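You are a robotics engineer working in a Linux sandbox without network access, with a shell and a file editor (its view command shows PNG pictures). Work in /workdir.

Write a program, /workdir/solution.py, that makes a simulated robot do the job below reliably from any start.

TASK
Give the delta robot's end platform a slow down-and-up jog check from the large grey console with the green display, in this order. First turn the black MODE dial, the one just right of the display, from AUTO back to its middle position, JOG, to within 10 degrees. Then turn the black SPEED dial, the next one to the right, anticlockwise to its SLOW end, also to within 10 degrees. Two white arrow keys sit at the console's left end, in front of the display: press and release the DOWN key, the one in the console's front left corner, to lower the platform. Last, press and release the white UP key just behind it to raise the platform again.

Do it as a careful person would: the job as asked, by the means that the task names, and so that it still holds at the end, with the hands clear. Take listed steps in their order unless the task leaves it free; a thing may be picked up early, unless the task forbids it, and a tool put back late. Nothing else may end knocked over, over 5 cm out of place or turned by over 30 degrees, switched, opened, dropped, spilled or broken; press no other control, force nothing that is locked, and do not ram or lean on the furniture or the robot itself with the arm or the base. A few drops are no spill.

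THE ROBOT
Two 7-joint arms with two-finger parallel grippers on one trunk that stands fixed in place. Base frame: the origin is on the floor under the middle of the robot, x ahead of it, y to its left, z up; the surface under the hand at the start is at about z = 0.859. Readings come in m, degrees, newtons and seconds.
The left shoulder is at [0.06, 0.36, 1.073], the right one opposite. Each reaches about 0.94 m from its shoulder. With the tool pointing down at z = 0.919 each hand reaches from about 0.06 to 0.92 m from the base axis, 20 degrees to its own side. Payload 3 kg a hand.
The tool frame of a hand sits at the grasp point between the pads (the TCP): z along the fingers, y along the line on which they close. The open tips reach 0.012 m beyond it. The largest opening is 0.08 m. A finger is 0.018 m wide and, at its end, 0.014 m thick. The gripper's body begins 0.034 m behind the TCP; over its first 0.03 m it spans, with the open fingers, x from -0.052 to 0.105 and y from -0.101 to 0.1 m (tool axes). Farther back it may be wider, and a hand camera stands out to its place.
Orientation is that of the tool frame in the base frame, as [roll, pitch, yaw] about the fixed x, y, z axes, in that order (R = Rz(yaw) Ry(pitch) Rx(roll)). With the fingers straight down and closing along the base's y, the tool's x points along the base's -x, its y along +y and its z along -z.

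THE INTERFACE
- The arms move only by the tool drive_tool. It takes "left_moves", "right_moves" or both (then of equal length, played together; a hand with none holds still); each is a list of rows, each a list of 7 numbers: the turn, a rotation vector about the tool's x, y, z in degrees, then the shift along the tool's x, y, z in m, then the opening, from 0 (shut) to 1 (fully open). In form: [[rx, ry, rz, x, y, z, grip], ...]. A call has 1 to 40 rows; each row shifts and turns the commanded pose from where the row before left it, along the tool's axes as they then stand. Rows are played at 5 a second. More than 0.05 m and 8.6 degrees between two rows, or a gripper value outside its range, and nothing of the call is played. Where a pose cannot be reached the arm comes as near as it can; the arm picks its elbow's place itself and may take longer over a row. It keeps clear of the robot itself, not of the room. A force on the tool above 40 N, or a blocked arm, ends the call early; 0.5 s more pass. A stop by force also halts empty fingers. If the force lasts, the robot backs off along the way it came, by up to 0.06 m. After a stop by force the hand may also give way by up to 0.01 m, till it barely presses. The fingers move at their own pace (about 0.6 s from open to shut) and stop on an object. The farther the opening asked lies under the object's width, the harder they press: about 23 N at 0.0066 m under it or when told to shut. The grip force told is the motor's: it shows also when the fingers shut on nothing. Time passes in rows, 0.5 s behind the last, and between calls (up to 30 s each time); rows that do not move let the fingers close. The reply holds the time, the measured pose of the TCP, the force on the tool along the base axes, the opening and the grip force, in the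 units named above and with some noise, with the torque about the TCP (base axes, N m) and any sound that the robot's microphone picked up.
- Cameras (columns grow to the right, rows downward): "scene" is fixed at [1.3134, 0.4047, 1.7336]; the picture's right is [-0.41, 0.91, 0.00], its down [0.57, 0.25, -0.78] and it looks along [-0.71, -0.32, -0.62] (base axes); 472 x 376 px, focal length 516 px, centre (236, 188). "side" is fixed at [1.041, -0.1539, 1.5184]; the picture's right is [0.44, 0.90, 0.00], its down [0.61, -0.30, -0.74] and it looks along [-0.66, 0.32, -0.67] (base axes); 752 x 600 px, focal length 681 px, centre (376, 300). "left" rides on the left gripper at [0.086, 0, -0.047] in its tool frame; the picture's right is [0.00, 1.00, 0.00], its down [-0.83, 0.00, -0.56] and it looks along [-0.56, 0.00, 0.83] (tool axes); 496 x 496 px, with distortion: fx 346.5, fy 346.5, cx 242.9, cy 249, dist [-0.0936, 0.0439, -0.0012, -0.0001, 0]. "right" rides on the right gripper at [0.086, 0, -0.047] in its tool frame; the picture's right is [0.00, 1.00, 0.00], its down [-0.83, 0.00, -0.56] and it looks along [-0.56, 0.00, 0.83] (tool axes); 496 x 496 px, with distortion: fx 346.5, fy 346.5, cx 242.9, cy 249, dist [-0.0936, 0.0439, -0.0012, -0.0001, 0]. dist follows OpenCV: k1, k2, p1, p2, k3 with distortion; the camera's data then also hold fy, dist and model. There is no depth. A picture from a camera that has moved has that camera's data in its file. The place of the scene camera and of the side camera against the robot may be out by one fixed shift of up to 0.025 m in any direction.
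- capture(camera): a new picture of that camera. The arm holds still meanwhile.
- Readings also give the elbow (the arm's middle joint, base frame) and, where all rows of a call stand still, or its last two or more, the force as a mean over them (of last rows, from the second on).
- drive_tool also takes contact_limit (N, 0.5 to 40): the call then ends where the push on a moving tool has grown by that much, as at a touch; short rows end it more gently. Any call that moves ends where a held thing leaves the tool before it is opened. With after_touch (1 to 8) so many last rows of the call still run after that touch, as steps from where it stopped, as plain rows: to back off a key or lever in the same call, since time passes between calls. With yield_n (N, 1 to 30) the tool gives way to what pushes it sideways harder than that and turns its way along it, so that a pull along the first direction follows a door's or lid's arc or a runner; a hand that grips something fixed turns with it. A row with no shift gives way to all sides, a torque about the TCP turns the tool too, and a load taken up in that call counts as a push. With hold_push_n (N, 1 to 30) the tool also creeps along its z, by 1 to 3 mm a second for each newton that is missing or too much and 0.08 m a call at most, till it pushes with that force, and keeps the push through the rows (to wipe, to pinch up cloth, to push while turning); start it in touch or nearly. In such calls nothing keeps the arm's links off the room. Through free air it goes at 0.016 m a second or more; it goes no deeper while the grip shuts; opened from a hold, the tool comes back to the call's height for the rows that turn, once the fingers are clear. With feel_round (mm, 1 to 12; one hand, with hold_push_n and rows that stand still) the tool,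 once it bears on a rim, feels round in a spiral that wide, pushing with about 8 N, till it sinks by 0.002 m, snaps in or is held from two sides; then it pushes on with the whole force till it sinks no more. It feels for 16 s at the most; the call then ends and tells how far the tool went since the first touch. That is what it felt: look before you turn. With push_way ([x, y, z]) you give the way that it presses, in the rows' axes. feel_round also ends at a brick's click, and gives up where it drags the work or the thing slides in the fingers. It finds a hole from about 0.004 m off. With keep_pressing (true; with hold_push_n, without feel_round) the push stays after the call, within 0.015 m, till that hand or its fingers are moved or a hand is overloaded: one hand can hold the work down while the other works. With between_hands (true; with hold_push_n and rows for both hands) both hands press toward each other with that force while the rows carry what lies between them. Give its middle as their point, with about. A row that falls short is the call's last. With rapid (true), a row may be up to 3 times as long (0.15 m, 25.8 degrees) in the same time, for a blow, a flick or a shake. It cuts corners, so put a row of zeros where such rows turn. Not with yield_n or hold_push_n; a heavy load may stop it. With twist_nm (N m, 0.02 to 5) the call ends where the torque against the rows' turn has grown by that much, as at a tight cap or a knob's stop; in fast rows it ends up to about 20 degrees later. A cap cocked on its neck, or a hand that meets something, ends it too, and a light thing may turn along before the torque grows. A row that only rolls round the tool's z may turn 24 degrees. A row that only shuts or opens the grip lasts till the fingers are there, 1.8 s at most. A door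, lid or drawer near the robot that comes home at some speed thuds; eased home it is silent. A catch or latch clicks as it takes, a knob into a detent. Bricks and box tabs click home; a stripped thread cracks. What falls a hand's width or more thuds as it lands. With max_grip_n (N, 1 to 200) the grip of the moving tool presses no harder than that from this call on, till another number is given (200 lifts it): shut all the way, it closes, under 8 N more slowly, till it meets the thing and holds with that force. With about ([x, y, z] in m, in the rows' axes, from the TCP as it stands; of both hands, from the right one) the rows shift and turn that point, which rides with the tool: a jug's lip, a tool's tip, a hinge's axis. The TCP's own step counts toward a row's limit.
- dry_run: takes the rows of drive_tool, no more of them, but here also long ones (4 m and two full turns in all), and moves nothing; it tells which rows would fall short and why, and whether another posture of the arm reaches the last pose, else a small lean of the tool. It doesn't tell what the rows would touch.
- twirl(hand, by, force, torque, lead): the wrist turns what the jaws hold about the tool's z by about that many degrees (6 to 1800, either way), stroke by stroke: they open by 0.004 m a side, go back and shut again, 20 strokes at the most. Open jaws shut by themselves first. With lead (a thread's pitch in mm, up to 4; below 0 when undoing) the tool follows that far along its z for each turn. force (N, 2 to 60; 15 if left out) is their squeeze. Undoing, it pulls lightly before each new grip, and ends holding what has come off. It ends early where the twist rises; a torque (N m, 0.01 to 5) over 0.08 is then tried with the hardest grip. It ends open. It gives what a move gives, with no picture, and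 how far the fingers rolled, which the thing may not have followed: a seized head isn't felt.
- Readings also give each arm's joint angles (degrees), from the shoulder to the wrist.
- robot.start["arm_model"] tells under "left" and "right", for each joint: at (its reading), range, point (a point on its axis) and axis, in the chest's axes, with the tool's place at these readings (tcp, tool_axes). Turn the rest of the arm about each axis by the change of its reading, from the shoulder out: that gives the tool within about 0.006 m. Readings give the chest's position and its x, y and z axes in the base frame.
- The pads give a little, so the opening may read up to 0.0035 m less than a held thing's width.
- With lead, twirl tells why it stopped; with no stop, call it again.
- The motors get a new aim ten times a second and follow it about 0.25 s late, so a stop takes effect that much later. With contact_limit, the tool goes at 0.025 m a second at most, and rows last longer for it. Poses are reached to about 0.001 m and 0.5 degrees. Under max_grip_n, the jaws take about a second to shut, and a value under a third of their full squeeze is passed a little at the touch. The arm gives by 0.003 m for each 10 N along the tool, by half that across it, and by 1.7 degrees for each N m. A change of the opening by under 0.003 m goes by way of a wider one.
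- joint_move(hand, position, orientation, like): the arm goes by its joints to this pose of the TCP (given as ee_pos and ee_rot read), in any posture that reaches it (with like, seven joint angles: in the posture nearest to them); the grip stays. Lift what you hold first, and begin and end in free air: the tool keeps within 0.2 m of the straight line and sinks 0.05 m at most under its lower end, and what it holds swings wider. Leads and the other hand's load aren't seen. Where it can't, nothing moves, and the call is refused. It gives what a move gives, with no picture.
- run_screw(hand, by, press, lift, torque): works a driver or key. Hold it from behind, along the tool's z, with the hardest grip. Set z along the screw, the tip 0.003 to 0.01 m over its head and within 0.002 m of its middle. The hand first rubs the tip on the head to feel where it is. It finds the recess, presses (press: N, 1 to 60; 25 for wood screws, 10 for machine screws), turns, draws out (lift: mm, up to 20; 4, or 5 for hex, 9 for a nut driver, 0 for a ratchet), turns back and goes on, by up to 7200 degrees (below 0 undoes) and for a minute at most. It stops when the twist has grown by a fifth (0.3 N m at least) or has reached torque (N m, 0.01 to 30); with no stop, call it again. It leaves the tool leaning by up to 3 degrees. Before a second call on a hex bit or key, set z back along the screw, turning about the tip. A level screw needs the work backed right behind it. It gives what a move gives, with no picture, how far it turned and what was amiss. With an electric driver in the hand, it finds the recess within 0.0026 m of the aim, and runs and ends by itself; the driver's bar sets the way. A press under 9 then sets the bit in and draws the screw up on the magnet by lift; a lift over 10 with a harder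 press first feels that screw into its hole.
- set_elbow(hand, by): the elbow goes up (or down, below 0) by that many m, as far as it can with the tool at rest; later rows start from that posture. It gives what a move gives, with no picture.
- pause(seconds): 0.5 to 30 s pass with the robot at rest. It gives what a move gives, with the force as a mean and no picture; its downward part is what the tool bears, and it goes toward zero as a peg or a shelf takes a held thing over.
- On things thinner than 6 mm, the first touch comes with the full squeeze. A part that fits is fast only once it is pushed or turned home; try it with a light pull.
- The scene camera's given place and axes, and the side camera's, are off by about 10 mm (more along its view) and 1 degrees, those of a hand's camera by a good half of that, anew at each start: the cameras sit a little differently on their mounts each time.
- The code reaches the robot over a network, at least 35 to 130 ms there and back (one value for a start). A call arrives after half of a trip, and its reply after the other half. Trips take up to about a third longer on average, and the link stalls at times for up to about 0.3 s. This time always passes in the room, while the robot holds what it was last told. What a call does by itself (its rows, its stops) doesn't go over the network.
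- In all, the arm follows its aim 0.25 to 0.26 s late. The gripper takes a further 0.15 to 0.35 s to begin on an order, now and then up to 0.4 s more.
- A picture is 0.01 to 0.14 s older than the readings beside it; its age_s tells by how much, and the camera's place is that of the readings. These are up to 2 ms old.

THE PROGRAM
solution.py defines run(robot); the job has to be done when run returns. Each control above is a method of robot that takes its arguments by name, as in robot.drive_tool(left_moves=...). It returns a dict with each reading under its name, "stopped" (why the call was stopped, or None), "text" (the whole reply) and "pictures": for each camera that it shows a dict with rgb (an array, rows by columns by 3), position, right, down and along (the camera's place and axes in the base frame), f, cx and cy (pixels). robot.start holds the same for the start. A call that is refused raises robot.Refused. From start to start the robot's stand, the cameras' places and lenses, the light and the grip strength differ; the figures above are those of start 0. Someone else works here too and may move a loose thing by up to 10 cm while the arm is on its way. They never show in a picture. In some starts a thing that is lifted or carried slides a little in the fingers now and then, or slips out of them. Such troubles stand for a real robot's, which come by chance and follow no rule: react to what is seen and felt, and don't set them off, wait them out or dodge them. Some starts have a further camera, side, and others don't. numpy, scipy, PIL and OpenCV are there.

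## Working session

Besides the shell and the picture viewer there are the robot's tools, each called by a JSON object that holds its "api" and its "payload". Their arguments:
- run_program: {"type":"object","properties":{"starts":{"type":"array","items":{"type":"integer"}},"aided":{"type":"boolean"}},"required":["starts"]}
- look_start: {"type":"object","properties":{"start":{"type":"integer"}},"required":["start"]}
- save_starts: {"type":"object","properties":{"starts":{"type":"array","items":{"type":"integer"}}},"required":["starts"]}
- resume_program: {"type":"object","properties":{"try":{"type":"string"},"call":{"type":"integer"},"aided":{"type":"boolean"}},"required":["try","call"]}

Start 0 reads:
time_s: 0.0
left_ee_pos: [0.6109, 0.3295, 1.1395]
left_ee_rot: [180.0, 0.0, 180.0]
left_ft_force: [-0.9, -0.2, -0.6]
left_moment: [0.0, 0.01, 0.04]
left_opening: 0.08
left_gripper_force: 0.1
left_joint angles: [3.2, -1.6, -0.1, 110.3, 0.0, 71.3, 3.1]
left_elbow: [0.1336, 0.3582, 1.3907]
right_ee_pos: [0.5632, -0.1418, 1.1684]
right_ee_rot: [180.0, 0.0, 180.0]
right_ft_force: [0.2, -0.4, -0.2]
right_moment: [-0.01, 0.0, 0.01]
right_opening: 0.0801
right_gripper_force: 0.0
right_joint angles: [18.3, -2.6, 5.0, 107.2, 0.2, 75.4, 23.3]
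right_elbow: [0.1219, -0.3338, 1.3924]
chest position: [-0.0001, -0.0001, 1.0729]
chest axes: [[1.0, -0.0002, 0.0], [0.0002, 1.0, 0.0], [0.0, 0.0, 1.0]]
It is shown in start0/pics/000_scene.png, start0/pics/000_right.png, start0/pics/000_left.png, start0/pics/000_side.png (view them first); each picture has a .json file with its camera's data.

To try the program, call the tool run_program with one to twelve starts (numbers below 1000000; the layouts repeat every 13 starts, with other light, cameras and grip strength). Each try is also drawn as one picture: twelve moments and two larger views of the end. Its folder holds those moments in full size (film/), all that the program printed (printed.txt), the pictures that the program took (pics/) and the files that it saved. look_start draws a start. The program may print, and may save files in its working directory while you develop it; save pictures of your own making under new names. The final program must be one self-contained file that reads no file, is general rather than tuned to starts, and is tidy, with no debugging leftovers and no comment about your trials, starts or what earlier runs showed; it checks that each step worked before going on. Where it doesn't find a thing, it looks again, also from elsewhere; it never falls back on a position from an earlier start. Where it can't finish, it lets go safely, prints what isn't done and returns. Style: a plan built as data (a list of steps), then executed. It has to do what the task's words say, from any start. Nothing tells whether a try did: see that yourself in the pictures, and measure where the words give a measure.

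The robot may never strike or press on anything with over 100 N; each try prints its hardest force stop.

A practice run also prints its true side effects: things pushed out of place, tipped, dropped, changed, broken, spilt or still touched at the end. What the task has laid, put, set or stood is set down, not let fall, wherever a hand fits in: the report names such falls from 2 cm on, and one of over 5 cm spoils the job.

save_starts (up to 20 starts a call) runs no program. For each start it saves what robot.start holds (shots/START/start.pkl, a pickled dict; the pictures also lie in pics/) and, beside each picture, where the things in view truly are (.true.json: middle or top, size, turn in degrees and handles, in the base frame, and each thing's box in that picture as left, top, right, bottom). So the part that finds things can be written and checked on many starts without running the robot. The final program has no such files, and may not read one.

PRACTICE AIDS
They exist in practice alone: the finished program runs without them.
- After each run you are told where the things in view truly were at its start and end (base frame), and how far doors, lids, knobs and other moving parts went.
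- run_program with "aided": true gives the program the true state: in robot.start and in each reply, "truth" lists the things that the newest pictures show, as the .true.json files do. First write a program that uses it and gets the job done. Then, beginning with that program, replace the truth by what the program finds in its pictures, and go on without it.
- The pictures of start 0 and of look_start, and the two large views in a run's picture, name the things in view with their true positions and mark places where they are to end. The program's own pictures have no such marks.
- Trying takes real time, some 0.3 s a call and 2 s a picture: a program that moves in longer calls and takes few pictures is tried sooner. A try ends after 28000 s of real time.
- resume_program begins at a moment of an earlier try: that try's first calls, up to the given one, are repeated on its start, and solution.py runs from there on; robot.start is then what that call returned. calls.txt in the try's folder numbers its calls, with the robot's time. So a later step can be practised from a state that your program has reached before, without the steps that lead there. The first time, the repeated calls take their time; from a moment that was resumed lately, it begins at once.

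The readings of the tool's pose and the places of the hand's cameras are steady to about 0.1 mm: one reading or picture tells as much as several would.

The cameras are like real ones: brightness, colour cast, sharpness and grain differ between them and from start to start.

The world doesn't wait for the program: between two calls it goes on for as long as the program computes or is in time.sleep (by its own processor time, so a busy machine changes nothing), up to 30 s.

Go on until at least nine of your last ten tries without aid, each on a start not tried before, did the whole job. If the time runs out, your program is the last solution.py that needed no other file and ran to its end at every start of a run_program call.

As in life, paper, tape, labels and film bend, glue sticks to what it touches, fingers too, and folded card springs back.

```bash
cd /workdir; ls -laR . | head -50; for f in start0/pics/*.json; do echo $f; cat $f; echo; done
```

```text
.:
total 16
drwxr-xr-x  4 agent agent 4096 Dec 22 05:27 .
drwxr-xr-x 22 root  root  4096 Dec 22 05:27 ..
drwxr-xr-x  2 agent agent 4096 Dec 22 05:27 pics
drwxr-xr-x  3 agent agent 4096 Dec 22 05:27 start0

./pics:
total 8
drwxr-xr-x 2 agent agent 4096 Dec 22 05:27 .
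drwxr-xr-x 4 agent agent 4096 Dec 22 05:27 ..

./start0:
total 12
drwxr-xr-x 3 agent agent 4096 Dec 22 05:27 .
drwxr-xr-x 4 agent agent 4096 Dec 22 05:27 ..
drwxr-xr-x 2 agent agent 4096 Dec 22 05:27 pics

./start0/pics:
total 1516
drwxr-xr-x 2 agent agent   4096 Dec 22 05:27 .
drwxr-xr-x 3 agent agent   4096 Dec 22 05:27 ..
-rw-r--r-- 1 agent agent    276 Jan  1  1970 000_left.json
-rw-r--r-- 1 agent agent 303956 Jan  1  1970 000_left.png
-rw-r--r-- 1 agent agent    277 Jan  1  1970 000_right.json
-rw-r--r-- 1 agent agent 339584 Jan  1  1970 000_right.png
-rw-r--r-- 1 agent agent    196 Jan  1  1970 000_scene.json
-rw-r--r-- 1 agent agent 293586 Jan  1  1970 000_scene.png
-rw-r--r-- 1 agent agent    196 Jan  1  1970 000_side.json
-rw-r--r-- 1 agent agent 584381 Jan  1  1970 000_side.png
start0/pics/000_left.json
{"position": [0.5251, 0.3299, 1.1869], "right": [-0.0005, 1.0, 0.0021], "down": [0.8266, -0.0007, 0.5628], "along": [0.5628, 0.0021, -0.8266], "f": 346.5, "cx": 242.9, "cy": 249.0, "fy": 346.5, "dist": [-0.0936, 0.0439, -0.0012, -0.0001, 0], "model": "radial", "age_s": 0.024}
start0/pics/000_right.json
{"position": [0.4771, -0.1419, 1.2156], "right": [-0.0008, 1.0, 0.0017], "down": [0.8263, -0.0003, 0.5631], "along": [0.5631, 0.0019, -0.8264], "f": 346.5, "cx": 242.9, "cy": 249.0, "fy": 346.5, "dist": [-0.0936, 0.0439, -0.0012, -0.0001, 0], "model": "radial", "age_s": 0.023}
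start0/pics/000_scene.json
{"position": [1.3134, 0.4047, 1.7336], "right": [-0.4096, 0.9123, 0.0], "down": [0.5666, 0.2544, -0.7837], "along": [-0.715, -0.321, -0.6211], "f": 516.5, "cx": 236.0, "cy": 188.0, "age_s": 0.036}
start0/pics/000_side.json
{"position": [1.041, -0.1539, 1.5184], "right": [0.439, 0.8985, 0.0], "down": [0.6054, -0.2958, -0.7389], "along": [-0.6639, 0.3244, -0.6738], "f": 681.4, "cx": 376.0, "cy": 300.0, "age_s": 0.053}
```

View /workdir/start0/pics/000_scene.png

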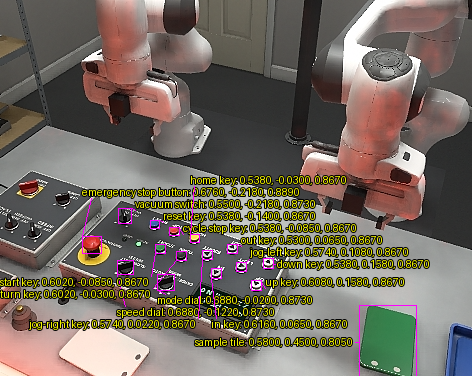

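View /workdir/start0/pics/000_side.png

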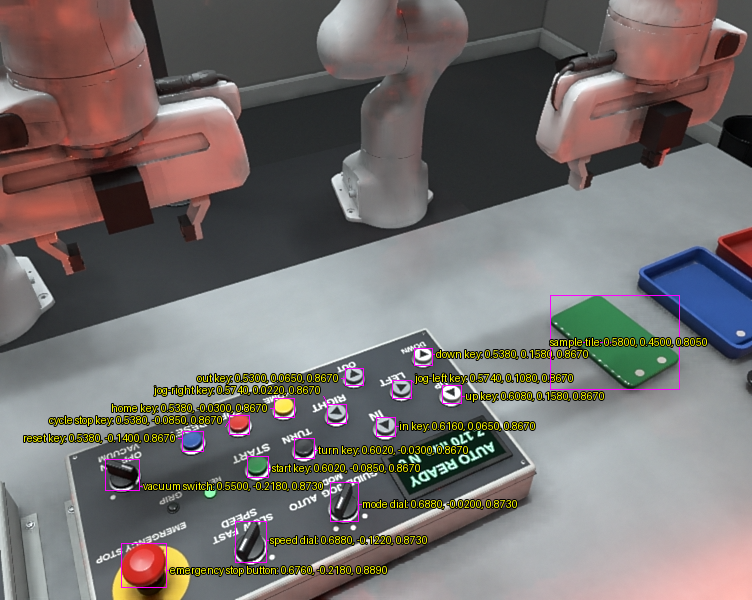

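View /workdir/start0/pics/000_left.png

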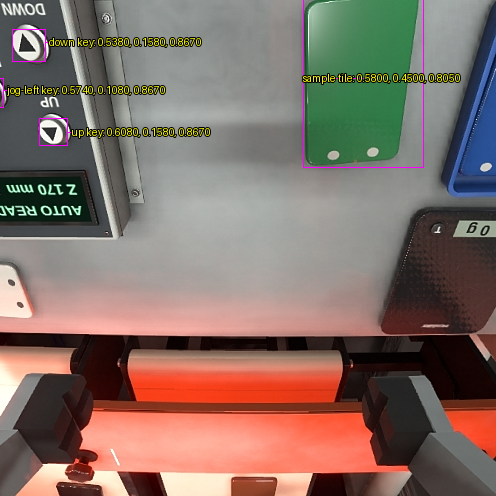

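View /workdir/start0/pics/000_right.png

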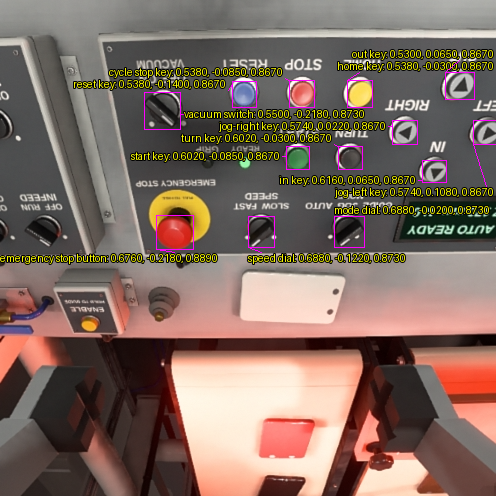

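{"api": "save_starts", "payload": {"starts": [0,1,2,3,4,5,6,7,8,9,10,11,12,13,14,15,16,17,18,19]}}

```text
shots/0: start.pkl, pics/000_scene.true.json, pics/000_right.true.json, pics/000_left.true.json, pics/000_side.true.json
shots/1: start.pkl, pics/000_scene.true.json, pics/000_right.true.json, pics/000_left.true.json, pics/000_side.true.json
shots/2: start.pkl, pics/000_scene.true.json, pics/000_right.true.json, pics/000_left.true.json, pics/000_side.true.json
shots/3: start.pkl, pics/000_scene.true.json, pics/000_right.true.json, pics/000_left.true.json, pics/000_side.true.json
shots/4: start.pkl, pics/000_scene.true.json, pics/000_right.true.json, pics/000_left.true.json, pics/000_side.true.json
shots/5: start.pkl, pics/000_scene.true.json, pics/000_right.true.json, pics/000_left.true.json, pics/000_side.true.json
shots/6: start.pkl, pics/000_scene.true.json, pics/000_right.true.json, pics/000_left.true.json, pics/000_side.true.json
shots/7: start.pkl, pics/000_scene.true.json, pics/000_right.true.json, pics/000_left.true.json, pics/000_side.true.json
shots/8: start.pkl, pics/000_scene.true.json, pics/000_right.true.json, pics/000_left.true.json, pics/000_side.true.json
shots/9: start.pkl, pics/000_scene.true.json, pics/000_right.true.json, pics/000_left.true.json, pics/000_side.true.json
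shots/10: start.pkl, pics/000_scene.true.json, pics/000_right.true.json, pics/000_left.true.json, pics/000_side.true.json
shots/11: start.pkl, pics/000_scene.true.json, pics/000_right.true.json, pics/000_left.true.json, pics/000_side.true.json
shots/12: start.pkl, pics/000_scene.true.json, pics/000_right.true.json, pics/000_left.true.json, pics/000_side.true.json
shots/13: start.pkl, pics/000_scene.true.json, pics/000_right.true.json, pics/000_left.true.json, pics/000_side.true.json
shots/14: start.pkl, pics/000_scene.true.json, pics/000_right.true.json, pics/000_left.true.json, pics/000_side.true.json
shots/15: start.pkl, pics/000_scene.true.json, pics/000_right.true.json, pics/000_left.true.json, pics/000_side.true.json
shots/16: start.pkl, pics/000_scene.true.json, pics/000_right.true.json, pics/000_left.true.json, pics/000_side.true.json
shots/17: start.pkl, pics/000_scene.true.json, pics/000_right.true.json, pics/000_left.true.json, pics/000_side.true.json
shots/18: start.pkl, pics/000_scene.true.json, pics/000_right.true.json, pics/000_left.true.json, pics/000_side.true.json
shots/19: start.pkl, pics/000_scene.true.json, pics/000_right.true.json, pics/000_left.true.json, pics/000_side.true.json
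```

```bash
cd /workdir; ls shots/0 shots/0/pics; cat shots/0/pics/000_side.true.json; echo; python3 -c "
import pickle,numpy as np
np.set_printoptions(suppress=True,precision=4)
d=pickle.load(open('shots/0/start.pkl','rb'))
for k,v in d.items():
    if k=='pictures':
        for c,p in v.items(): print(c,{kk:(vv.shape if kk=='rgb' else vv) for kk,vv in p.items()})
    else: print(k,repr(v))
import cv2,scipy,sys;print(cv2.__version__,scipy.__version__,np.__version__,sys.version)
"; nproc; free -g
```

```text
shots/0:
pics
start.pkl

shots/0/pics:
000_left.json
000_left.png
000_left.true.json
000_right.json
000_right.png
000_right.true.json
000_scene.json
000_scene.png
000_scene.true.json
000_side.json
000_side.png
000_side.true.json
{"time_s": 0.0, "things": [{"name": "mode dial", "centre": [0.688, -0.02, 0.873], "handles": [[0.688, -0.02, 0.879]], "moves": "turns", "axis": [0.0, 0.0, -1.0], "pivot": [0.688, -0.02, 0.86], "now": 90.0, "shut_open": [0.0, 90.0], "box": [330, 482, 358, 521]}, {"name": "speed dial", "centre": [0.688, -0.122, 0.873], "handles": [[0.688, -0.122, 0.879]], "moves": "turns", "axis": [0.0, 0.0, -1.0], "pivot": [0.688, -0.122, 0.86], "now": 90.0, "shut_open": [0.0, 90.0], "box": [235, 521, 266, 562]}, {"name": "down key", "centre": [0.538, 0.158, 0.867], "handles": [[0.538, 0.158, 0.872]], "moves": "slides", "axis": [0.0, 0.0, -1.0], "now": -0.0, "shut_open": [0.0, 0.004], "box": [414, 348, 432, 365]}, {"name": "up key", "centre": [0.608, 0.158, 0.867], "handles": [[0.608, 0.158, 0.872]], "moves": "slides", "axis": [0.0, 0.0, -1.0], "now": -0.0, "shut_open": [0.0, 0.004], "box": [442, 385, 461, 403]}, {"name": "reset key", "centre": [0.538, -0.14, 0.867], "handles": [[0.538, -0.14, 0.872]], "moves": "slides", "axis": [0.0, 0.0, -1.0], "now": -0.0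, "shut_open": [0.0, 0.004], "box": [182, 431, 203, 451]}, {"name": "vacuum switch", "centre": [0.55, -0.218, 0.873], "handles": [[0.55, -0.218, 0.879]], "moves": "turns", "axis": [0.0, 0.0, -1.0], "pivot": [0.55, -0.218, 0.86], "now": 0.0, "shut_open": [0.0, 90.0], "box": [105, 459, 139, 490]}, {"name": "cycle stop key", "centre": [0.538, -0.085, 0.867], "handles": [[0.538, -0.085, 0.872]], "moves": "slides", "axis": [0.0, 0.0, -1.0], "now": -0.0, "shut_open": [0.0, 0.004], "box": [229, 415, 249, 434]}, {"name": "start key", "centre": [0.602, -0.085, 0.867], "handles": [[0.602, -0.085, 0.872]], "moves": "slides", "axis": [0.0, 0.0, -1.0], "now": -0.0, "shut_open": [0.0, 0.004], "box": [247, 456, 268, 477]}, {"name": "emergency stop button", "centre": [0.676, -0.218, 0.889], "handles": [[0.676, -0.218, 0.895]], "moves": "slides", "axis": [0.0, 0.0, -1.0], "now": 0.0, "shut_open": [0.0, 0.008], "box": [121, 543, 166, 587]}, {"name": "home key", "centre": [0.538, -0.03, 0.867], "handles": [[0.538, -0.03, 0.872]], "moves": "slides", "axis": [0.0, 0.0, -1.0], "now": -0.0, "shut_open": [0.0, 0.004], "box": [274, 398, 294, 417]}, {"name": "turn key", "centre": [0.602, -0.03, 0.867], "handles": [[0.602, -0.03, 0.872]], "moves": "slides", "axis": [0.0, 0.0, -1.0], "now": -0.0, "shut_open": [0.0, 0.004], "box": [294, 438, 314, 458]}, {"name": "jog-right key", "centre": [0.574, 0.022, 0.867], "handles": [[0.574, 0.022, 0.872]], "moves": "slides", "axis": [0.0, 0.0, -1.0], "now": -0.0, "shut_open": [0.0, 0.004], "box": [327, 404, 346, 423]}, {"name": "jog-left key", "centre": [0.574, 0.108, 0.867], "handles": [[0.574, 0.108, 0.872]], "moves": "slides", "axis": [0.0, 0.0, -1.0], "now": -0.0, "shut_open": [0.0, 0.004], "box": [392, 380, 411, 398]}, {"name": "sample tile", "centre": [0.58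, 0.45, 0.805], "size": [0.105, 0.16, 0.011], "yaw": -84.0, "tilt": 0, "foot_top_z": [0.8, 0.811], "box": [550, 295, 679, 389]}, {"name": "out key", "centre": [0.53, 0.065, 0.867], "handles": [[0.53, 0.065, 0.872]], "moves": "slides", "axis": [0.0, 0.0, -1.0], "now": -0.0, "shut_open": [0.0, 0.004], "box": [345, 368, 363, 385]}, {"name": "in key", "centre": [0.616, 0.065, 0.867], "handles": [[0.616, 0.065, 0.872]], "moves": "slides", "axis": [0.0, 0.0, -1.0], "now": -0.0, "shut_open": [0.0, 0.004], "box": [376, 417, 395, 436]}]}
stopped None
text 'time_s: 0.0\nleft_ee_pos: [0.6109, 0.3295, 1.1395]\nleft_ee_rot: [180.0, 0.0, 180.0]\nleft_ft_force: [-0.9, -0.2, -0.6]\nleft_moment: [0.0, 0.01, 0.04]\nleft_opening: 0.08\nleft_gripper_force: 0.1\nleft_joint angles: [3.2, -1.6, -0.1, 110.3, 0.0, 71.3, 3.1]\nleft_elbow: [0.1336, 0.3582, 1.3907]\nright_ee_pos: [0.5632, -0.1418, 1.1684]\nright_ee_rot: [180.0, 0.0, 180.0]\nright_ft_force: [0.2, -0.4, -0.2]\nright_moment: [-0.01, 0.0, 0.01]\nright_opening: 0.0801\nright_gripper_force: 0.0\nright_joint angles: [18.3, -2.6, 5.0, 107.2, 0.2, 75.4, 23.3]\nright_elbow: [0.1219, -0.3338, 1.3924]\nchest position: [-0.0001, -0.0001, 1.0729]\nchest axes: [[1.0, -0.0002, 0.0], [0.0002, 1.0, 0.0], [0.0, 0.0, 1.0]]'
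time_s 0.0
left_ee_pos [0.6109, 0.3295, 1.1395]
left_ee_rot [180.0, 0.0, 180.0]
left_ft_force [-0.9, -0.2, -0.6]
left_moment [0.0, 0.01, 0.04]
left_opening 0.08
left_gripper_force 0.1
left_joint angles [3.2, -1.6, -0.1, 110.3, 0.0, 71.3, 3.1]
left_elbow [0.1336, 0.3582, 1.3907]
right_ee_pos [0.5632, -0.1418, 1.1684]
right_ee_rot [180.0, 0.0, 180.0]
right_ft_force [0.2, -0.4, -0.2]
right_moment [-0.01, 0.0, 0.01]
right_opening 0.0801
right_gripper_force 0.0
right_joint angles [18.3, -2.6, 5.0, 107.2, 0.2, 75.4, 23.3]
right_elbow [0.1219, -0.3338, 1.3924]
chest position [-0.0001, -0.0001, 1.0729]
chest axes [[1.0, -0.0002, 0.0], [0.0002, 1.0, 0.0], [0.0, 0.0, 1.0]]
scene {'position': array([1.3134, 0.4047, 1.7336]), 'right': array([-0.4096,  0.9123,  0.    ]), 'down': array([ 0.5666,  0.2544, -0.7837]), 'along': array([-0.715 , -0.321 , -0.6211]), 'f': 516.5, 'cx': 236.0, 'cy': 188.0, 'age_s': 0.036, 'rgb': (376, 472, 3)}
right {'position': array([ 0.4771, -0.1419,  1.2156]), 'right': array([-0.0008,  1.    ,  0.0017]), 'down': array([ 0.8263, -0.0003,  0.5631]), 'along': array([ 0.5631,  0.0019, -0.8264]), 'f': 346.5, 'cx': 242.9, 'cy': 249.0, 'fy': 346.5, 'dist': array([-0.0936,  0.0439, -0.0012, -0.0001,  0.    ]), 'model': 'radial', 'age_s': 0.023, 'rgb': (496, 496, 3)}
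left {'position': array([0.5251, 0.3299, 1.1869]), 'right': array([-0.0005,  1.    ,  0.0021]), 'down': array([ 0.8266, -0.0007,  0.5628]), 'along': array([ 0.5628,  0.0021, -0.8266]), 'f': 346.5, 'cx': 242.9, 'cy': 249.0, 'fy': 346.5, 'dist': array([-0.0936,  0.0439, -0.0012, -0.0001,  0.    ]), 'model': 'radial', 'age_s': 0.024, 'rgb': (496, 496, 3)}
side {'position': array([ 1.041 , -0.1539,  1.5184]), 'right': array([0.439 , 0.8985, 0.    ]), 'down': array([ 0.6054, -0.2958, -0.7389]), 'along': array([-0.6639,  0.3244, -0.6738]), 'f': 681.4, 'cx': 376.0, 'cy': 300.0, 'age_s': 0.053, 'rgb': (600, 752, 3)}
arm_model {'left': {'at': [3.22, -1.62, -0.09, 110.29, -0.01, 71.33, 3.12], 'range': [[-164.0, 164.0], [-99.0, 99.0], [-164.0, 164.0], [6.0, 174.0], [-164.0, 164.0], [-33.0, 179.0], [-209.0, 119.0]], 'point': [[0.06, 0.36, 0.0], [0.06, 0.36, 0.0], [0.0511, 0.3605, 0.3159], [0.1334, 0.356, 0.3182], [0.5231, 0.3347, 0.2734], [0.5231, 0.3347, 0.2734], [0.6109, 0.3298, 0.1664]], 'axis': [[0.0, 0.0, -1.0], [0.0562, 0.9984, 0.0], [0.0282, -0.0016, -0.9996], [0.0547, 0.9985, 0.0], [-0.946, 0.0518, 0.3201], [0.0547, 0.9985, 0.0001], [0.0001, -0.0001, 1.0]], 'slides': [False, False, False, False, False, False, False], 'tcp': [0.6109, 0.3299, 0.0664], 'tool_axes': [[-1.0, 0.0003, 0.0001], [0.0003, 1.0, 0.0001], [-0.0001, 0.0001, -1.0]]}, 'right': {'at': [18.34, -2.63, 4.99, 107.23, 0.21, 75.37, 23.28], 'range': [[-164.0, 164.0], [-99.0, 99.0], [-164.0, 164.0], [6.0, 174.0], [-164.0, 164.0], [-33.0, 179.0], [-209.0, 119.0]], 'point': [[0.06, -0.36, 0.0], [0.06, -0.36, 0.0], [0.0463, -0.3646, 0.3157], [0.1219, -0.3319, 0.3194], [0.4823, -0.1766, 0.3024], [0.4823, -0.1766, 0.3024], [0.5632, -0.1419, 0.1954]], 'axis': [[0.0, 0.0, 1.0], [-0.3147, 0.9492, 0.0], [-0.0435, -0.0144, 0.999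], [-0.396, 0.9183, -0.004], [0.889, 0.3822, -0.2523], [-0.3951, 0.9186, -0.0004], [0.0004, -0.0003, -1.0]], 'slides': [False, False, False, False, False, False, False], 'tcp': [0.5632, -0.1419, 0.0954], 'tool_axes': [[-1.0, 0.0001, -0.0004], [0.0001, 1.0, -0.0003], [0.0004, -0.0003, -1.0]]}}
4.12.0 1.16.1 2.3.5 3.13.15 (main, Aug  5 2026, 12:25:43) [GCC 15.3.0]
2
               total        used        free      shared  buff/cache   available
Mem:               3           0           3           0           0           3
Swap:              0           0           0
```

```bash
cd /workdir; python3 -c "
import pickle,json,glob,numpy as np
for s in range(20):
    d=pickle.load(open(f'shots/{s}/start.pkl','rb'))
    print(s,list(d['pictures']),d['left_ee_pos'],d['left_ee_rot'],d['right_ee_pos'],d['right_ee_rot'],d.get('chest position'))
    T={}
    for f in glob.glob(f'shots/{s}/pics/*.true.json'):
        j=json.load(open(f))
        for t in (j if isinstance(j,list) else j.get('things',j)):
            T[t['name']]=t
    for n in T:
        if any(k in n for k in ['mode','speed','down key','up key']): print('   ',{k:v for k,v in T[n].items() if k!='box'})
"
```

```text
0 ['scene', 'right', 'left', 'side'] [0.6109, 0.3295, 1.1395] [180.0, 0.0, 180.0] [0.5632, -0.1418, 1.1684] [180.0, 0.0, 180.0] [-0.0001, -0.0001, 1.0729]
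    {'name': 'mode dial', 'centre': [0.688, -0.02, 0.873], 'handles': [[0.688, -0.02, 0.879]], 'moves': 'turns', 'axis': [0.0, 0.0, -1.0], 'pivot': [0.688, -0.02, 0.86], 'now': 90.0, 'shut_open': [0.0, 90.0]}
    {'name': 'speed dial', 'centre': [0.688, -0.122, 0.873], 'handles': [[0.688, -0.122, 0.879]], 'moves': 'turns', 'axis': [0.0, 0.0, -1.0], 'pivot': [0.688, -0.122, 0.86], 'now': 90.0, 'shut_open': [0.0, 90.0]}
    {'name': 'down key', 'centre': [0.538, 0.158, 0.867], 'handles': [[0.538, 0.158, 0.872]], 'moves': 'slides', 'axis': [0.0, 0.0, -1.0], 'now': -0.0, 'shut_open': [0.0, 0.004]}
    {'name': 'up key', 'centre': [0.608, 0.158, 0.867], 'handles': [[0.608, 0.158, 0.872]], 'moves': 'slides', 'axis': [0.0, 0.0, -1.0], 'now': -0.0, 'shut_open': [0.0, 0.004]}
1 ['scene', 'right', 'left', 'side'] [0.5218, 0.2715, 1.1325] [-180.0, 0.0, -180.0] [0.5262, -0.247, 1.2143] [-180.0, 0.0, 180.0] [0.0, 0.0, 1.0729]
    {'name': 'mode dial', 'centre': [0.788, -0.07, 0.873], 'handles': [[0.788, -0.07, 0.879]], 'moves': 'turns', 'axis': [0.0, 0.0, -1.0], 'pivot': [0.788, -0.07, 0.86], 'now': 90.0, 'shut_open': [0.0, 90.0]}
    {'name': 'speed dial', 'centre': [0.788, -0.172, 0.873], 'handles': [[0.788, -0.172, 0.879]], 'moves': 'turns', 'axis': [0.0, 0.0, -1.0], 'pivot': [0.788, -0.172, 0.86], 'now': 90.0, 'shut_open': [0.0, 90.0]}
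    {'name': 'down key', 'centre': [0.638, 0.108, 0.867], 'handles': [[0.638, 0.108, 0.872]], 'moves': 'slides', 'axis': [0.0, 0.0, -1.0], 'now': -0.0, 'shut_open': [0.0, 0.004]}
    {'name': 'up key', 'centre': [0.708, 0.108, 0.867], 'handles': [[0.708, 0.108, 0.872]], 'moves': 'slides', 'axis': [0.0, 0.0, -1.0], 'now': -0.0, 'shut_open': [0.0, 0.004]}
2 ['scene', 'right', 'left', 'side'] [0.5976, 0.3072, 1.1699] [-180.0, 0.0, -180.0] [0.5107, -0.1656, 1.1398] [180.0, 0.0, -180.0] [-0.0, -0.0001, 1.073]
    {'name': 'mode dial', 'centre': [0.738, -0.02, 0.873], 'handles': [[0.738, -0.02, 0.879]], 'moves': 'turns', 'axis': [0.0, 0.0, -1.0], 'pivot': [0.738, -0.02, 0.86], 'now': 90.0, 'shut_open': [0.0, 90.0]}
    {'name': 'speed dial', 'centre': [0.738, -0.122, 0.873], 'handles': [[0.738, -0.122, 0.879]], 'moves': 'turns', 'axis': [0.0, 0.0, -1.0], 'pivot': [0.738, -0.122, 0.86], 'now': 90.0, 'shut_open': [0.0, 90.0]}
    {'name': 'down key', 'centre': [0.588, 0.158, 0.867], 'handles': [[0.588, 0.158, 0.872]], 'moves': 'slides', 'axis': [0.0, 0.0, -1.0], 'now': -0.0, 'shut_open': [0.0, 0.004]}
    {'name': 'up key', 'centre': [0.658, 0.158, 0.867], 'handles': [[0.658, 0.158, 0.872]], 'moves': 'slides', 'axis': [0.0, 0.0, -1.0], 'now': -0.0, 'shut_open': [0.0, 0.004]}
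3 ['scene', 'right', 'left', 'side'] [0.5613, 0.2428, 1.1833] [180.0, 0.0, -180.0] [0.5875, -0.2242, 1.2192] [-180.0, 0.0, 180.0] [-0.0, -0.0001, 1.0729]
    {'name': 'mode dial', 'centre': [0.688, -0.02, 0.873], 'handles': [[0.688, -0.02, 0.879]], 'moves': 'turns', 'axis': [0.0, 0.0, -1.0], 'pivot': [0.688, -0.02, 0.86], 'now': 90.0, 'shut_open': [0.0, 90.0]}
    {'name': 'speed dial', 'centre': [0.688, -0.122, 0.873], 'handles': [[0.688, -0.122, 0.879]], 'moves': 'turns', 'axis': [0.0, 0.0, -1.0], 'pivot': [0.688, -0.122, 0.86], 'now': 90.0, 'shut_open': [0.0, 90.0]}
    {'name': 'down key', 'centre': [0.538, 0.158, 0.867], 'handles': [[0.538, 0.158, 0.872]], 'moves': 'slides', 'axis': [0.0, 0.0, -1.0], 'now': -0.0, 'shut_open': [0.0, 0.004]}
    {'name': 'up key', 'centre': [0.608, 0.158, 0.867], 'handles': [[0.608, 0.158, 0.872]], 'moves': 'slides', 'axis': [0.0, 0.0, -1.0], 'now': -0.0, 'shut_open': [0.0, 0.004]}
4 ['scene', 'right', 'left', 'side'] [0.4796, 0.2426, 1.2039] [180.0, 0.0, 180.0] [0.6083, -0.2414, 1.2266] [180.0, 0.0, -180.0] [0.0001, -0.0001, 1.0729]
    {'name': 'mode dial', 'centre': [0.788, -0.07, 0.873], 'handles': [[0.788, -0.07, 0.879]], 'moves': 'turns', 'axis': [0.0, 0.0, -1.0], 'pivot': [0.788, -0.07, 0.86], 'now': 90.0, 'shut_open': [0.0, 90.0]}
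    {'name': 'speed dial', 'centre': [0.788, -0.172, 0.873], 'handles': [[0.788, -0.172, 0.879]], 'moves': 'turns', 'axis': [0.0, 0.0, -1.0], 'pivot': [0.788, -0.172, 0.86], 'now': 90.0, 'shut_open': [0.0, 90.0]}
    {'name': 'down key', 'centre': [0.638, 0.108, 0.867], 'handles': [[0.638, 0.108, 0.872]], 'moves': 'slides', 'axis': [0.0, 0.0, -1.0], 'now': -0.0, 'shut_open': [0.0, 0.004]}
    {'name': 'up key', 'centre': [0.708, 0.108, 0.867], 'handles': [[0.708, 0.108, 0.872]], 'moves': 'slides', 'axis': [0.0, 0.0, -1.0], 'now': -0.0, 'shut_open': [0.0, 0.004]}
5 ['scene', 'right', 'left', 'side'] [0.5542, 0.3368, 1.151] [180.0, 0.0, -180.0] [0.5333, -0.1824, 1.2168] [-180.0, 0.0, -180.0] [0.0, -0.0001, 1.0731]
    {'name': 'mode dial', 'centre': [0.738, -0.02, 0.873], 'handles': [[0.738, -0.02, 0.879]], 'moves': 'turns', 'axis': [0.0, 0.0, -1.0], 'pivot': [0.738, -0.02, 0.86], 'now': 90.0, 'shut_open': [0.0, 90.0]}
    {'name': 'speed dial', 'centre': [0.738, -0.122, 0.873], 'handles': [[0.738, -0.122, 0.879]], 'moves': 'turns', 'axis': [0.0, 0.0, -1.0], 'pivot': [0.738, -0.122, 0.86], 'now': 90.0, 'shut_open': [0.0, 90.0]}
    {'name': 'down key', 'centre': [0.588, 0.158, 0.867], 'handles': [[0.588, 0.158, 0.872]], 'moves': 'slides', 'axis': [0.0, 0.0, -1.0], 'now': -0.0, 'shut_open': [0.0, 0.004]}
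    {'name': 'up key', 'centre': [0.658, 0.158, 0.867], 'handles': [[0.658, 0.158, 0.872]], 'moves': 'slides', 'axis': [0.0, 0.0, -1.0], 'now': -0.0, 'shut_open': [0.0, 0.004]}
6 ['scene', 'right', 'left', 'side'] [0.5802, 0.3367, 1.1337] [180.0, 0.0, -180.0] [0.5894, -0.1921, 1.2115] [180.0, 0.0, 180.0] [-0.0, 0.0001, 1.073]
    {'name': 'mode dial', 'centre': [0.688, -0.02, 0.873], 'handles': [[0.688, -0.02, 0.879]], 'moves': 'turns', 'axis': [0.0, 0.0, -1.0], 'pivot': [0.688, -0.02, 0.86], 'now': 90.0, 'shut_open': [0.0, 90.0]}
    {'name': 'speed dial', 'centre': [0.688, -0.122, 0.873], 'handles': [[0.688, -0.122, 0.879]], 'moves': 'turns', 'axis': [0.0, 0.0, -1.0], 'pivot': [0.688, -0.122, 0.86], 'now': 90.0, 'shut_open': [0.0, 90.0]}
    {'name': 'down key', 'centre': [0.538, 0.158, 0.867], 'handles': [[0.538, 0.158, 0.872]], 'moves': 'slides', 'axis': [0.0, 0.0, -1.0], 'now': -0.0, 'shut_open': [0.0, 0.004]}
    {'name': 'up key', 'centre': [0.608, 0.158, 0.867], 'handles': [[0.608, 0.158, 0.872]], 'moves': 'slides', 'axis': [0.0, 0.0, -1.0], 'now': -0.0, 'shut_open': [0.0, 0.004]}
7 ['scene', 'right', 'left', 'side'] [0.5674, 0.231, 1.1419] [180.0, 0.0, 180.0] [0.4715, -0.2507, 1.1718] [180.0, 0.0, 180.0] [0.0001, -0.0001, 1.073]
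    {'name': 'mode dial', 'centre': [0.788, -0.07, 0.873], 'handles': [[0.788, -0.07, 0.879]], 'moves': 'turns', 'axis': [0.0, 0.0, -1.0], 'pivot': [0.788, -0.07, 0.86], 'now': 90.0, 'shut_open': [0.0, 90.0]}
    {'name': 'speed dial', 'centre': [0.788, -0.172, 0.873], 'handles': [[0.788, -0.172, 0.879]], 'moves': 'turns', 'axis': [0.0, 0.0, -1.0], 'pivot': [0.788, -0.172, 0.86], 'now': 90.0, 'shut_open': [0.0, 90.0]}
    {'name': 'down key', 'centre': [0.638, 0.108, 0.867], 'handles': [[0.638, 0.108, 0.872]], 'moves': 'slides', 'axis': [0.0, 0.0, -1.0], 'now': -0.0, 'shut_open': [0.0, 0.004]}
    {'name': 'up key', 'centre': [0.708, 0.108, 0.867], 'handles': [[0.708, 0.108, 0.872]], 'moves': 'slides', 'axis': [0.0, 0.0, -1.0], 'now': -0.0, 'shut_open': [0.0, 0.004]}
8 ['scene', 'right', 'left', 'side'] [0.4936, 0.2319, 1.1997] [-180.0, 0.0, 180.0] [0.6114, -0.1492, 1.176] [180.0, 0.0, 180.0] [-0.0001, 0.0, 1.0729]
    {'name': 'mode dial', 'centre': [0.738, -0.02, 0.873], 'handles': [[0.738, -0.02, 0.879]], 'moves': 'turns', 'axis': [0.0, 0.0, -1.0], 'pivot': [0.738, -0.02, 0.86], 'now': 90.0, 'shut_open': [0.0, 90.0]}
    {'name': 'speed dial', 'centre': [0.738, -0.122, 0.873], 'handles': [[0.738, -0.122, 0.879]], 'moves': 'turns', 'axis': [0.0, 0.0, -1.0], 'pivot': [0.738, -0.122, 0.86], 'now': 90.0, 'shut_open': [0.0, 90.0]}
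    {'name': 'down key', 'centre': [0.588, 0.158, 0.867], 'handles': [[0.588, 0.158, 0.872]], 'moves': 'slides', 'axis': [0.0, 0.0, -1.0], 'now': -0.0, 'shut_open': [0.0, 0.004]}
    {'name': 'up key', 'centre': [0.658, 0.158, 0.867], 'handles': [[0.658, 0.158, 0.872]], 'moves': 'slides', 'axis': [0.0, 0.0, -1.0], 'now': -0.0, 'shut_open': [0.0, 0.004]}
9 ['scene', 'right', 'left', 'side'] [0.5673, 0.3616, 1.1315] [180.0, 0.0, 180.0] [0.5326, -0.1733, 1.1546] [-180.0, 0.0, -180.0] [-0.0, -0.0001, 1.0729]
    {'name': 'mode dial', 'centre': [0.688, -0.02, 0.873], 'handles': [[0.688, -0.02, 0.879]], 'moves': 'turns', 'axis': [0.0, 0.0, -1.0], 'pivot': [0.688, -0.02, 0.86], 'now': 90.0, 'shut_open': [0.0, 90.0]}
    {'name': 'speed dial', 'centre': [0.688, -0.122, 0.873], 'handles': [[0.688, -0.122, 0.879]], 'moves': 'turns', 'axis': [0.0, 0.0, -1.0], 'pivot': [0.688, -0.122, 0.86], 'now': 90.0, 'shut_open': [0.0, 90.0]}
    {'name': 'down key', 'centre': [0.538, 0.158, 0.867], 'handles': [[0.538, 0.158, 0.872]], 'moves': 'slides', 'axis': [0.0, 0.0, -1.0], 'now': -0.0, 'shut_open': [0.0, 0.004]}
    {'name': 'up key', 'centre': [0.608, 0.158, 0.867], 'handles': [[0.608, 0.158, 0.872]], 'moves': 'slides', 'axis': [0.0, 0.0, -1.0], 'now': -0.0, 'shut_open': [0.0, 0.004]}
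10 ['scene', 'right', 'left', 'side'] [0.5952, 0.2419, 1.1805] [-180.0, 0.0, 180.0] [0.5005, -0.1792, 1.1381] [-180.0, 0.0, 180.0] [-0.0001, -0.0001, 1.073]
    {'name': 'mode dial', 'centre': [0.788, -0.07, 0.873], 'handles': [[0.788, -0.07, 0.879]], 'moves': 'turns', 'axis': [0.0, 0.0, -1.0], 'pivot': [0.788, -0.07, 0.86], 'now': 90.0, 'shut_open': [0.0, 90.0]}
    {'name': 'speed dial', 'centre': [0.788, -0.172, 0.873], 'handles': [[0.788, -0.172, 0.879]], 'moves': 'turns', 'axis': [0.0, 0.0, -1.0], 'pivot': [0.788, -0.172, 0.86], 'now': 90.0, 'shut_open': [0.0, 90.0]}
    {'name': 'down key', 'centre': [0.638, 0.108, 0.867], 'handles': [[0.638, 0.108, 0.872]], 'moves': 'slides', 'axis': [0.0, 0.0, -1.0], 'now': -0.0, 'shut_open': [0.0, 0.004]}
    {'name': 'up key', 'centre': [0.708, 0.108, 0.867], 'handles': [[0.708, 0.108, 0.872]], 'moves': 'slides', 'axis': [0.0, 0.0, -1.0], 'now': -0.0, 'shut_open': [0.0, 0.004]}
11 ['scene', 'right', 'left', 'side'] [0.4776, 0.2143, 1.1965] [-180.0, 0.0, -180.0] [0.4683, -0.2107, 1.1598] [-180.0, 0.0, 180.0] [0.0, -0.0, 1.0731]
    {'name': 'mode dial', 'centre': [0.738, -0.02, 0.873], 'handles': [[0.738, -0.02, 0.879]], 'moves': 'turns', 'axis': [0.0, 0.0, -1.0], 'pivot': [0.738, -0.02, 0.86], 'now': 90.0, 'shut_open': [0.0, 90.0]}
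    {'name': 'speed dial', 'centre': [0.738, -0.122, 0.873], 'handles': [[0.738, -0.122, 0.879]], 'moves': 'turns', 'axis': [0.0, 0.0, -1.0], 'pivot': [0.738, -0.122, 0.86], 'now': 90.0, 'shut_open': [0.0, 90.0]}
    {'name': 'down key', 'centre': [0.588, 0.158, 0.867], 'handles': [[0.588, 0.158, 0.872]], 'moves': 'slides', 'axis': [0.0, 0.0, -1.0], 'now': -0.0, 'shut_open': [0.0, 0.004]}
    {'name': 'up key', 'centre': [0.658, 0.158, 0.867], 'handles': [[0.658, 0.158, 0.872]], 'moves': 'slides', 'axis': [0.0, 0.0, -1.0], 'now': -0.0, 'shut_open': [0.0, 0.004]}
12 ['scene', 'right', 'left', 'side'] [0.5295, 0.2844, 1.2114] [180.0, 0.0, -180.0] [0.5249, -0.2129, 1.2283] [180.0, 0.0, 180.0] [-0.0001, 0.0, 1.0731]
    {'name': 'mode dial', 'centre': [0.738, -0.02, 0.873], 'handles': [[0.738, -0.02, 0.879]], 'moves': 'turns', 'axis': [0.0, 0.0, -1.0], 'pivot': [0.738, -0.02, 0.86], 'now': 90.0, 'shut_open': [0.0, 90.0]}
    {'name': 'speed dial', 'centre': [0.738, -0.122, 0.873], 'handles': [[0.738, -0.122, 0.879]], 'moves': 'turns', 'axis': [0.0, 0.0, -1.0], 'pivot': [0.738, -0.122, 0.86], 'now': 90.0, 'shut_open': [0.0, 90.0]}
    {'name': 'down key', 'centre': [0.588, 0.158, 0.867], 'handles': [[0.588, 0.158, 0.872]], 'moves': 'slides', 'axis': [0.0, 0.0, -1.0], 'now': -0.0, 'shut_open': [0.0, 0.004]}
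    {'name': 'up key', 'centre': [0.658, 0.158, 0.867], 'handles': [[0.658, 0.158, 0.872]], 'moves': 'slides', 'axis': [0.0, 0.0, -1.0], 'now': -0.0, 'shut_open': [0.0, 0.004]}
13 ['scene', 'right', 'left', 'side'] [0.5756, 0.2284, 1.1652] [180.0, 0.0, 180.0] [0.641, -0.28, 1.2056] [180.0, 0.0, 180.0] [0.0, 0.0001, 1.073]
    {'name': 'mode dial', 'centre': [0.688, -0.02, 0.873], 'handles': [[0.688, -0.02, 0.879]], 'moves': 'turns', 'axis': [0.0, 0.0, -1.0], 'pivot': [0.688, -0.02, 0.86], 'now': 90.0, 'shut_open': [0.0, 90.0]}
    {'name': 'speed dial', 'centre': [0.688, -0.122, 0.873], 'handles': [[0.688, -0.122, 0.879]], 'moves': 'turns', 'axis': [0.0, 0.0, -1.0], 'pivot': [0.688, -0.122, 0.86], 'now': 90.0, 'shut_open': [0.0, 90.0]}
    {'name': 'down key', 'centre': [0.538, 0.158, 0.867], 'handles': [[0.538, 0.158, 0.872]], 'moves': 'slides', 'axis': [0.0, 0.0, -1.0], 'now': -0.0, 'shut_open': [0.0, 0.004]}
    {'name': 'up key', 'centre': [0.608, 0.158, 0.867], 'handles': [[0.608, 0.158, 0.872]], 'moves': 'slides', 'axis': [0.0, 0.0, -1.0], 'now': -0.0, 'shut_open': [0.0, 0.004]}
14 ['scene', 'right', 'left', 'side'] [0.5907, 0.3127, 1.1832] [-180.0, 0.0, 179.9] [0.4958, -0.2471, 1.2041] [180.0, 0.0, -180.0] [0.0001, -0.0, 1.0731]
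    {'name': 'mode dial', 'centre': [0.788, -0.07, 0.873], 'handles': [[0.788, -0.07, 0.879]], 'moves': 'turns', 'axis': [0.0, 0.0, -1.0], 'pivot': [0.788, -0.07, 0.86], 'now': 90.0, 'shut_open': [0.0, 90.0]}
    {'name': 'speed dial', 'centre': [0.788, -0.172, 0.873], 'handles': [[0.788, -0.172, 0.879]], 'moves': 'turns', 'axis': [0.0, 0.0, -1.0], 'pivot': [0.788, -0.172, 0.86], 'now': 90.0, 'shut_open': [0.0, 90.0]}
    {'name': 'down key', 'centre': [0.638, 0.108, 0.867], 'handles': [[0.638, 0.108, 0.872]], 'moves': 'slides', 'axis': [0.0, 0.0, -1.0], 'now': -0.0, 'shut_open': [0.0, 0.004]}
    {'name': 'up key', 'centre': [0.708, 0.108, 0.867], 'handles': [[0.708, 0.108, 0.872]], 'moves': 'slides', 'axis': [0.0, 0.0, -1.0], 'now': -0.0, 'shut_open': [0.0, 0.004]}
15 ['scene', 'right', 'left', 'side'] [0.5281, 0.3013, 1.1867] [-180.0, 0.0, 180.0] [0.4802, -0.2089, 1.1848] [-180.0, 0.0, -180.0] [-0.0001, 0.0002, 1.0731]
    {'name': 'mode dial', 'centre': [0.738, -0.02, 0.873], 'handles': [[0.738, -0.02, 0.879]], 'moves': 'turns', 'axis': [0.0, 0.0, -1.0], 'pivot': [0.738, -0.02, 0.86], 'now': 90.0, 'shut_open': [0.0, 90.0]}
    {'name': 'speed dial', 'centre': [0.738, -0.122, 0.873], 'handles': [[0.738, -0.122, 0.879]], 'moves': 'turns', 'axis': [0.0, 0.0, -1.0], 'pivot': [0.738, -0.122, 0.86], 'now': 90.0, 'shut_open': [0.0, 90.0]}
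    {'name': 'down key', 'centre': [0.588, 0.158, 0.867], 'handles': [[0.588, 0.158, 0.872]], 'moves': 'slides', 'axis': [0.0, 0.0, -1.0], 'now': -0.0, 'shut_open': [0.0, 0.004]}
    {'name': 'up key', 'centre': [0.658, 0.158, 0.867], 'handles': [[0.658, 0.158, 0.872]], 'moves': 'slides', 'axis': [0.0, 0.0, -1.0], 'now': -0.0, 'shut_open': [0.0, 0.004]}
16 ['scene', 'right', 'left', 'side'] [0.6448, 0.2612, 1.238] [180.0, 0.0, 180.0] [0.5238, -0.1636, 1.148] [180.0, 0.0, -180.0] [0.0, -0.0002, 1.073]
    {'name': 'mode dial', 'centre': [0.688, -0.02, 0.873], 'handles': [[0.688, -0.02, 0.879]], 'moves': 'turns', 'axis': [0.0, 0.0, -1.0], 'pivot': [0.688, -0.02, 0.86], 'now': 90.0, 'shut_open': [0.0, 90.0]}
    {'name': 'speed dial', 'centre': [0.688, -0.122, 0.873], 'handles': [[0.688, -0.122, 0.879]], 'moves': 'turns', 'axis': [0.0, 0.0, -1.0], 'pivot': [0.688, -0.122, 0.86], 'now': 90.0, 'shut_open': [0.0, 90.0]}
    {'name': 'down key', 'centre': [0.538, 0.158, 0.867], 'handles': [[0.538, 0.158, 0.872]], 'moves': 'slides', 'axis': [0.0, 0.0, -1.0], 'now': -0.0, 'shut_open': [0.0, 0.004]}
    {'name': 'up key', 'centre': [0.608, 0.158, 0.867], 'handles': [[0.608, 0.158, 0.872]], 'moves': 'slides', 'axis': [0.0, 0.0, -1.0], 'now': -0.0, 'shut_open': [0.0, 0.004]}
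17 ['scene', 'right', 'left', 'side'] [0.5423, 0.2177, 1.1774] [-180.0, 0.0, 180.0] [0.5701, -0.1889, 1.1799] [180.0, 0.0, 180.0] [0.0, -0.0001, 1.073]
    {'name': 'mode dial', 'centre': [0.788, -0.07, 0.873], 'handles': [[0.788, -0.07, 0.879]], 'moves': 'turns', 'axis': [0.0, 0.0, -1.0], 'pivot': [0.788, -0.07, 0.86], 'now': 90.0, 'shut_open': [0.0, 90.0]}
    {'name': 'speed dial', 'centre': [0.788, -0.172, 0.873], 'handles': [[0.788, -0.172, 0.879]], 'moves': 'turns', 'axis': [0.0, 0.0, -1.0], 'pivot': [0.788, -0.172, 0.86], 'now': 90.0, 'shut_open': [0.0, 90.0]}
    {'name': 'down key', 'centre': [0.638, 0.108, 0.867], 'handles': [[0.638, 0.108, 0.872]], 'moves': 'slides', 'axis': [0.0, 0.0, -1.0], 'now': -0.0, 'shut_open': [0.0, 0.004]}
    {'name': 'up key', 'centre': [0.708, 0.108, 0.867], 'handles': [[0.708, 0.108, 0.872]], 'moves': 'slides', 'axis': [0.0, 0.0, -1.0], 'now': -0.0, 'shut_open': [0.0, 0.004]}
18 ['scene', 'right', 'left', 'side'] [0.5646, 0.2833, 1.2261] [-180.0, 0.0, -180.0] [0.5966, -0.175, 1.2382] [-180.0, 0.0, -180.0] [-0.0, 0.0002, 1.0731]
    {'name': 'mode dial', 'centre': [0.738, -0.02, 0.873], 'handles': [[0.738, -0.02, 0.879]], 'moves': 'turns', 'axis': [0.0, 0.0, -1.0], 'pivot': [0.738, -0.02, 0.86], 'now': 90.0, 'shut_open': [0.0, 90.0]}
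    {'name': 'speed dial', 'centre': [0.738, -0.122, 0.873], 'handles': [[0.738, -0.122, 0.879]], 'moves': 'turns', 'axis': [0.0, 0.0, -1.0], 'pivot': [0.738, -0.122, 0.86], 'now': 90.0, 'shut_open': [0.0, 90.0]}
    {'name': 'down key', 'centre': [0.588, 0.158, 0.867], 'handles': [[0.588, 0.158, 0.872]], 'moves': 'slides', 'axis': [0.0, 0.0, -1.0], 'now': -0.0, 'shut_open': [0.0, 0.004]}
    {'name': 'up key', 'centre': [0.658, 0.158, 0.867], 'handles': [[0.658, 0.158, 0.872]], 'moves': 'slides', 'axis': [0.0, 0.0, -1.0], 'now': -0.0, 'shut_open': [0.0, 0.004]}
19 ['scene', 'right', 'left', 'side'] [0.4567, 0.286, 1.1606] [-180.0, 0.0, 180.0] [0.5784, -0.1771, 1.1637] [-180.0, 0.0, 180.0] [0.0, -0.0001, 1.0729]
    {'name': 'mode dial', 'centre': [0.688, -0.02, 0.873], 'handles': [[0.688, -0.02, 0.879]], 'moves': 'turns', 'axis': [0.0, 0.0, -1.0], 'pivot': [0.688, -0.02, 0.86], 'now': 90.0, 'shut_open': [0.0, 90.0]}
    {'name': 'speed dial', 'centre': [0.688, -0.122, 0.873], 'handles': [[0.688, -0.122, 0.879]], 'moves': 'turns', 'axis': [0.0, 0.0, -1.0], 'pivot': [0.688, -0.122, 0.86], 'now': 90.0, 'shut_open': [0.0, 90.0]}
    {'name': 'down key', 'centre': [0.538, 0.158, 0.867], 'handles': [[0.538, 0.158, 0.872]], 'moves': 'slides', 'axis': [0.0, 0.0, -1.0], 'now': -0.0, 'shut_open': [0.0, 0.004]}
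    {'name': 'up key', 'centre': [0.608, 0.158, 0.867], 'handles': [[0.608, 0.158, 0.872]], 'moves': 'slides', 'axis': [0.0, 0.0, -1.0], 'now': -0.0, 'shut_open': [0.0, 0.004]}
```

```bash
cd /workdir; mkdir -p dev view; cat > dev/mont.py <<'E'
import pickle,numpy as np,cv2,sys
def load(s): return pickle.load(open(f'/workdir/shots/{s}/start.pkl','rb'))
def mont(ims,cols,scale=1):
    ims=[cv2.resize(i,None,fx=scale,fy=scale,interpolation=cv2.INTER_AREA if scale<1 else cv2.INTER_CUBIC) if scale!=1 else i for i in ims]
    h=max(i.shape[0] for i in ims);w=max(i.shape[1] for i in ims)
    rows=(len(ims)+cols-1)//cols
    M=np.zeros((rows*h,cols*w,3),np.uint8)
    for k,i in enumerate(ims):
        if i.ndim==2: i=np.dstack([i]*3)
        M[k//cols*h:k//cols*h+i.shape[0],k%cols*w:k%cols*w+i.shape[1]]=i
    return M
def save(n,M): cv2.imwrite('/workdir/view/'+n,M[:,:,::-1])
if __name__=='__main__':
    for c in ['scene','right']:
        save(f'm_{c}.png',mont([load(s)['pictures'][c]['rgb'] for s in range(12)],4,0.9))
E
python3 dev/mont.py
```

```text
(no output)
```

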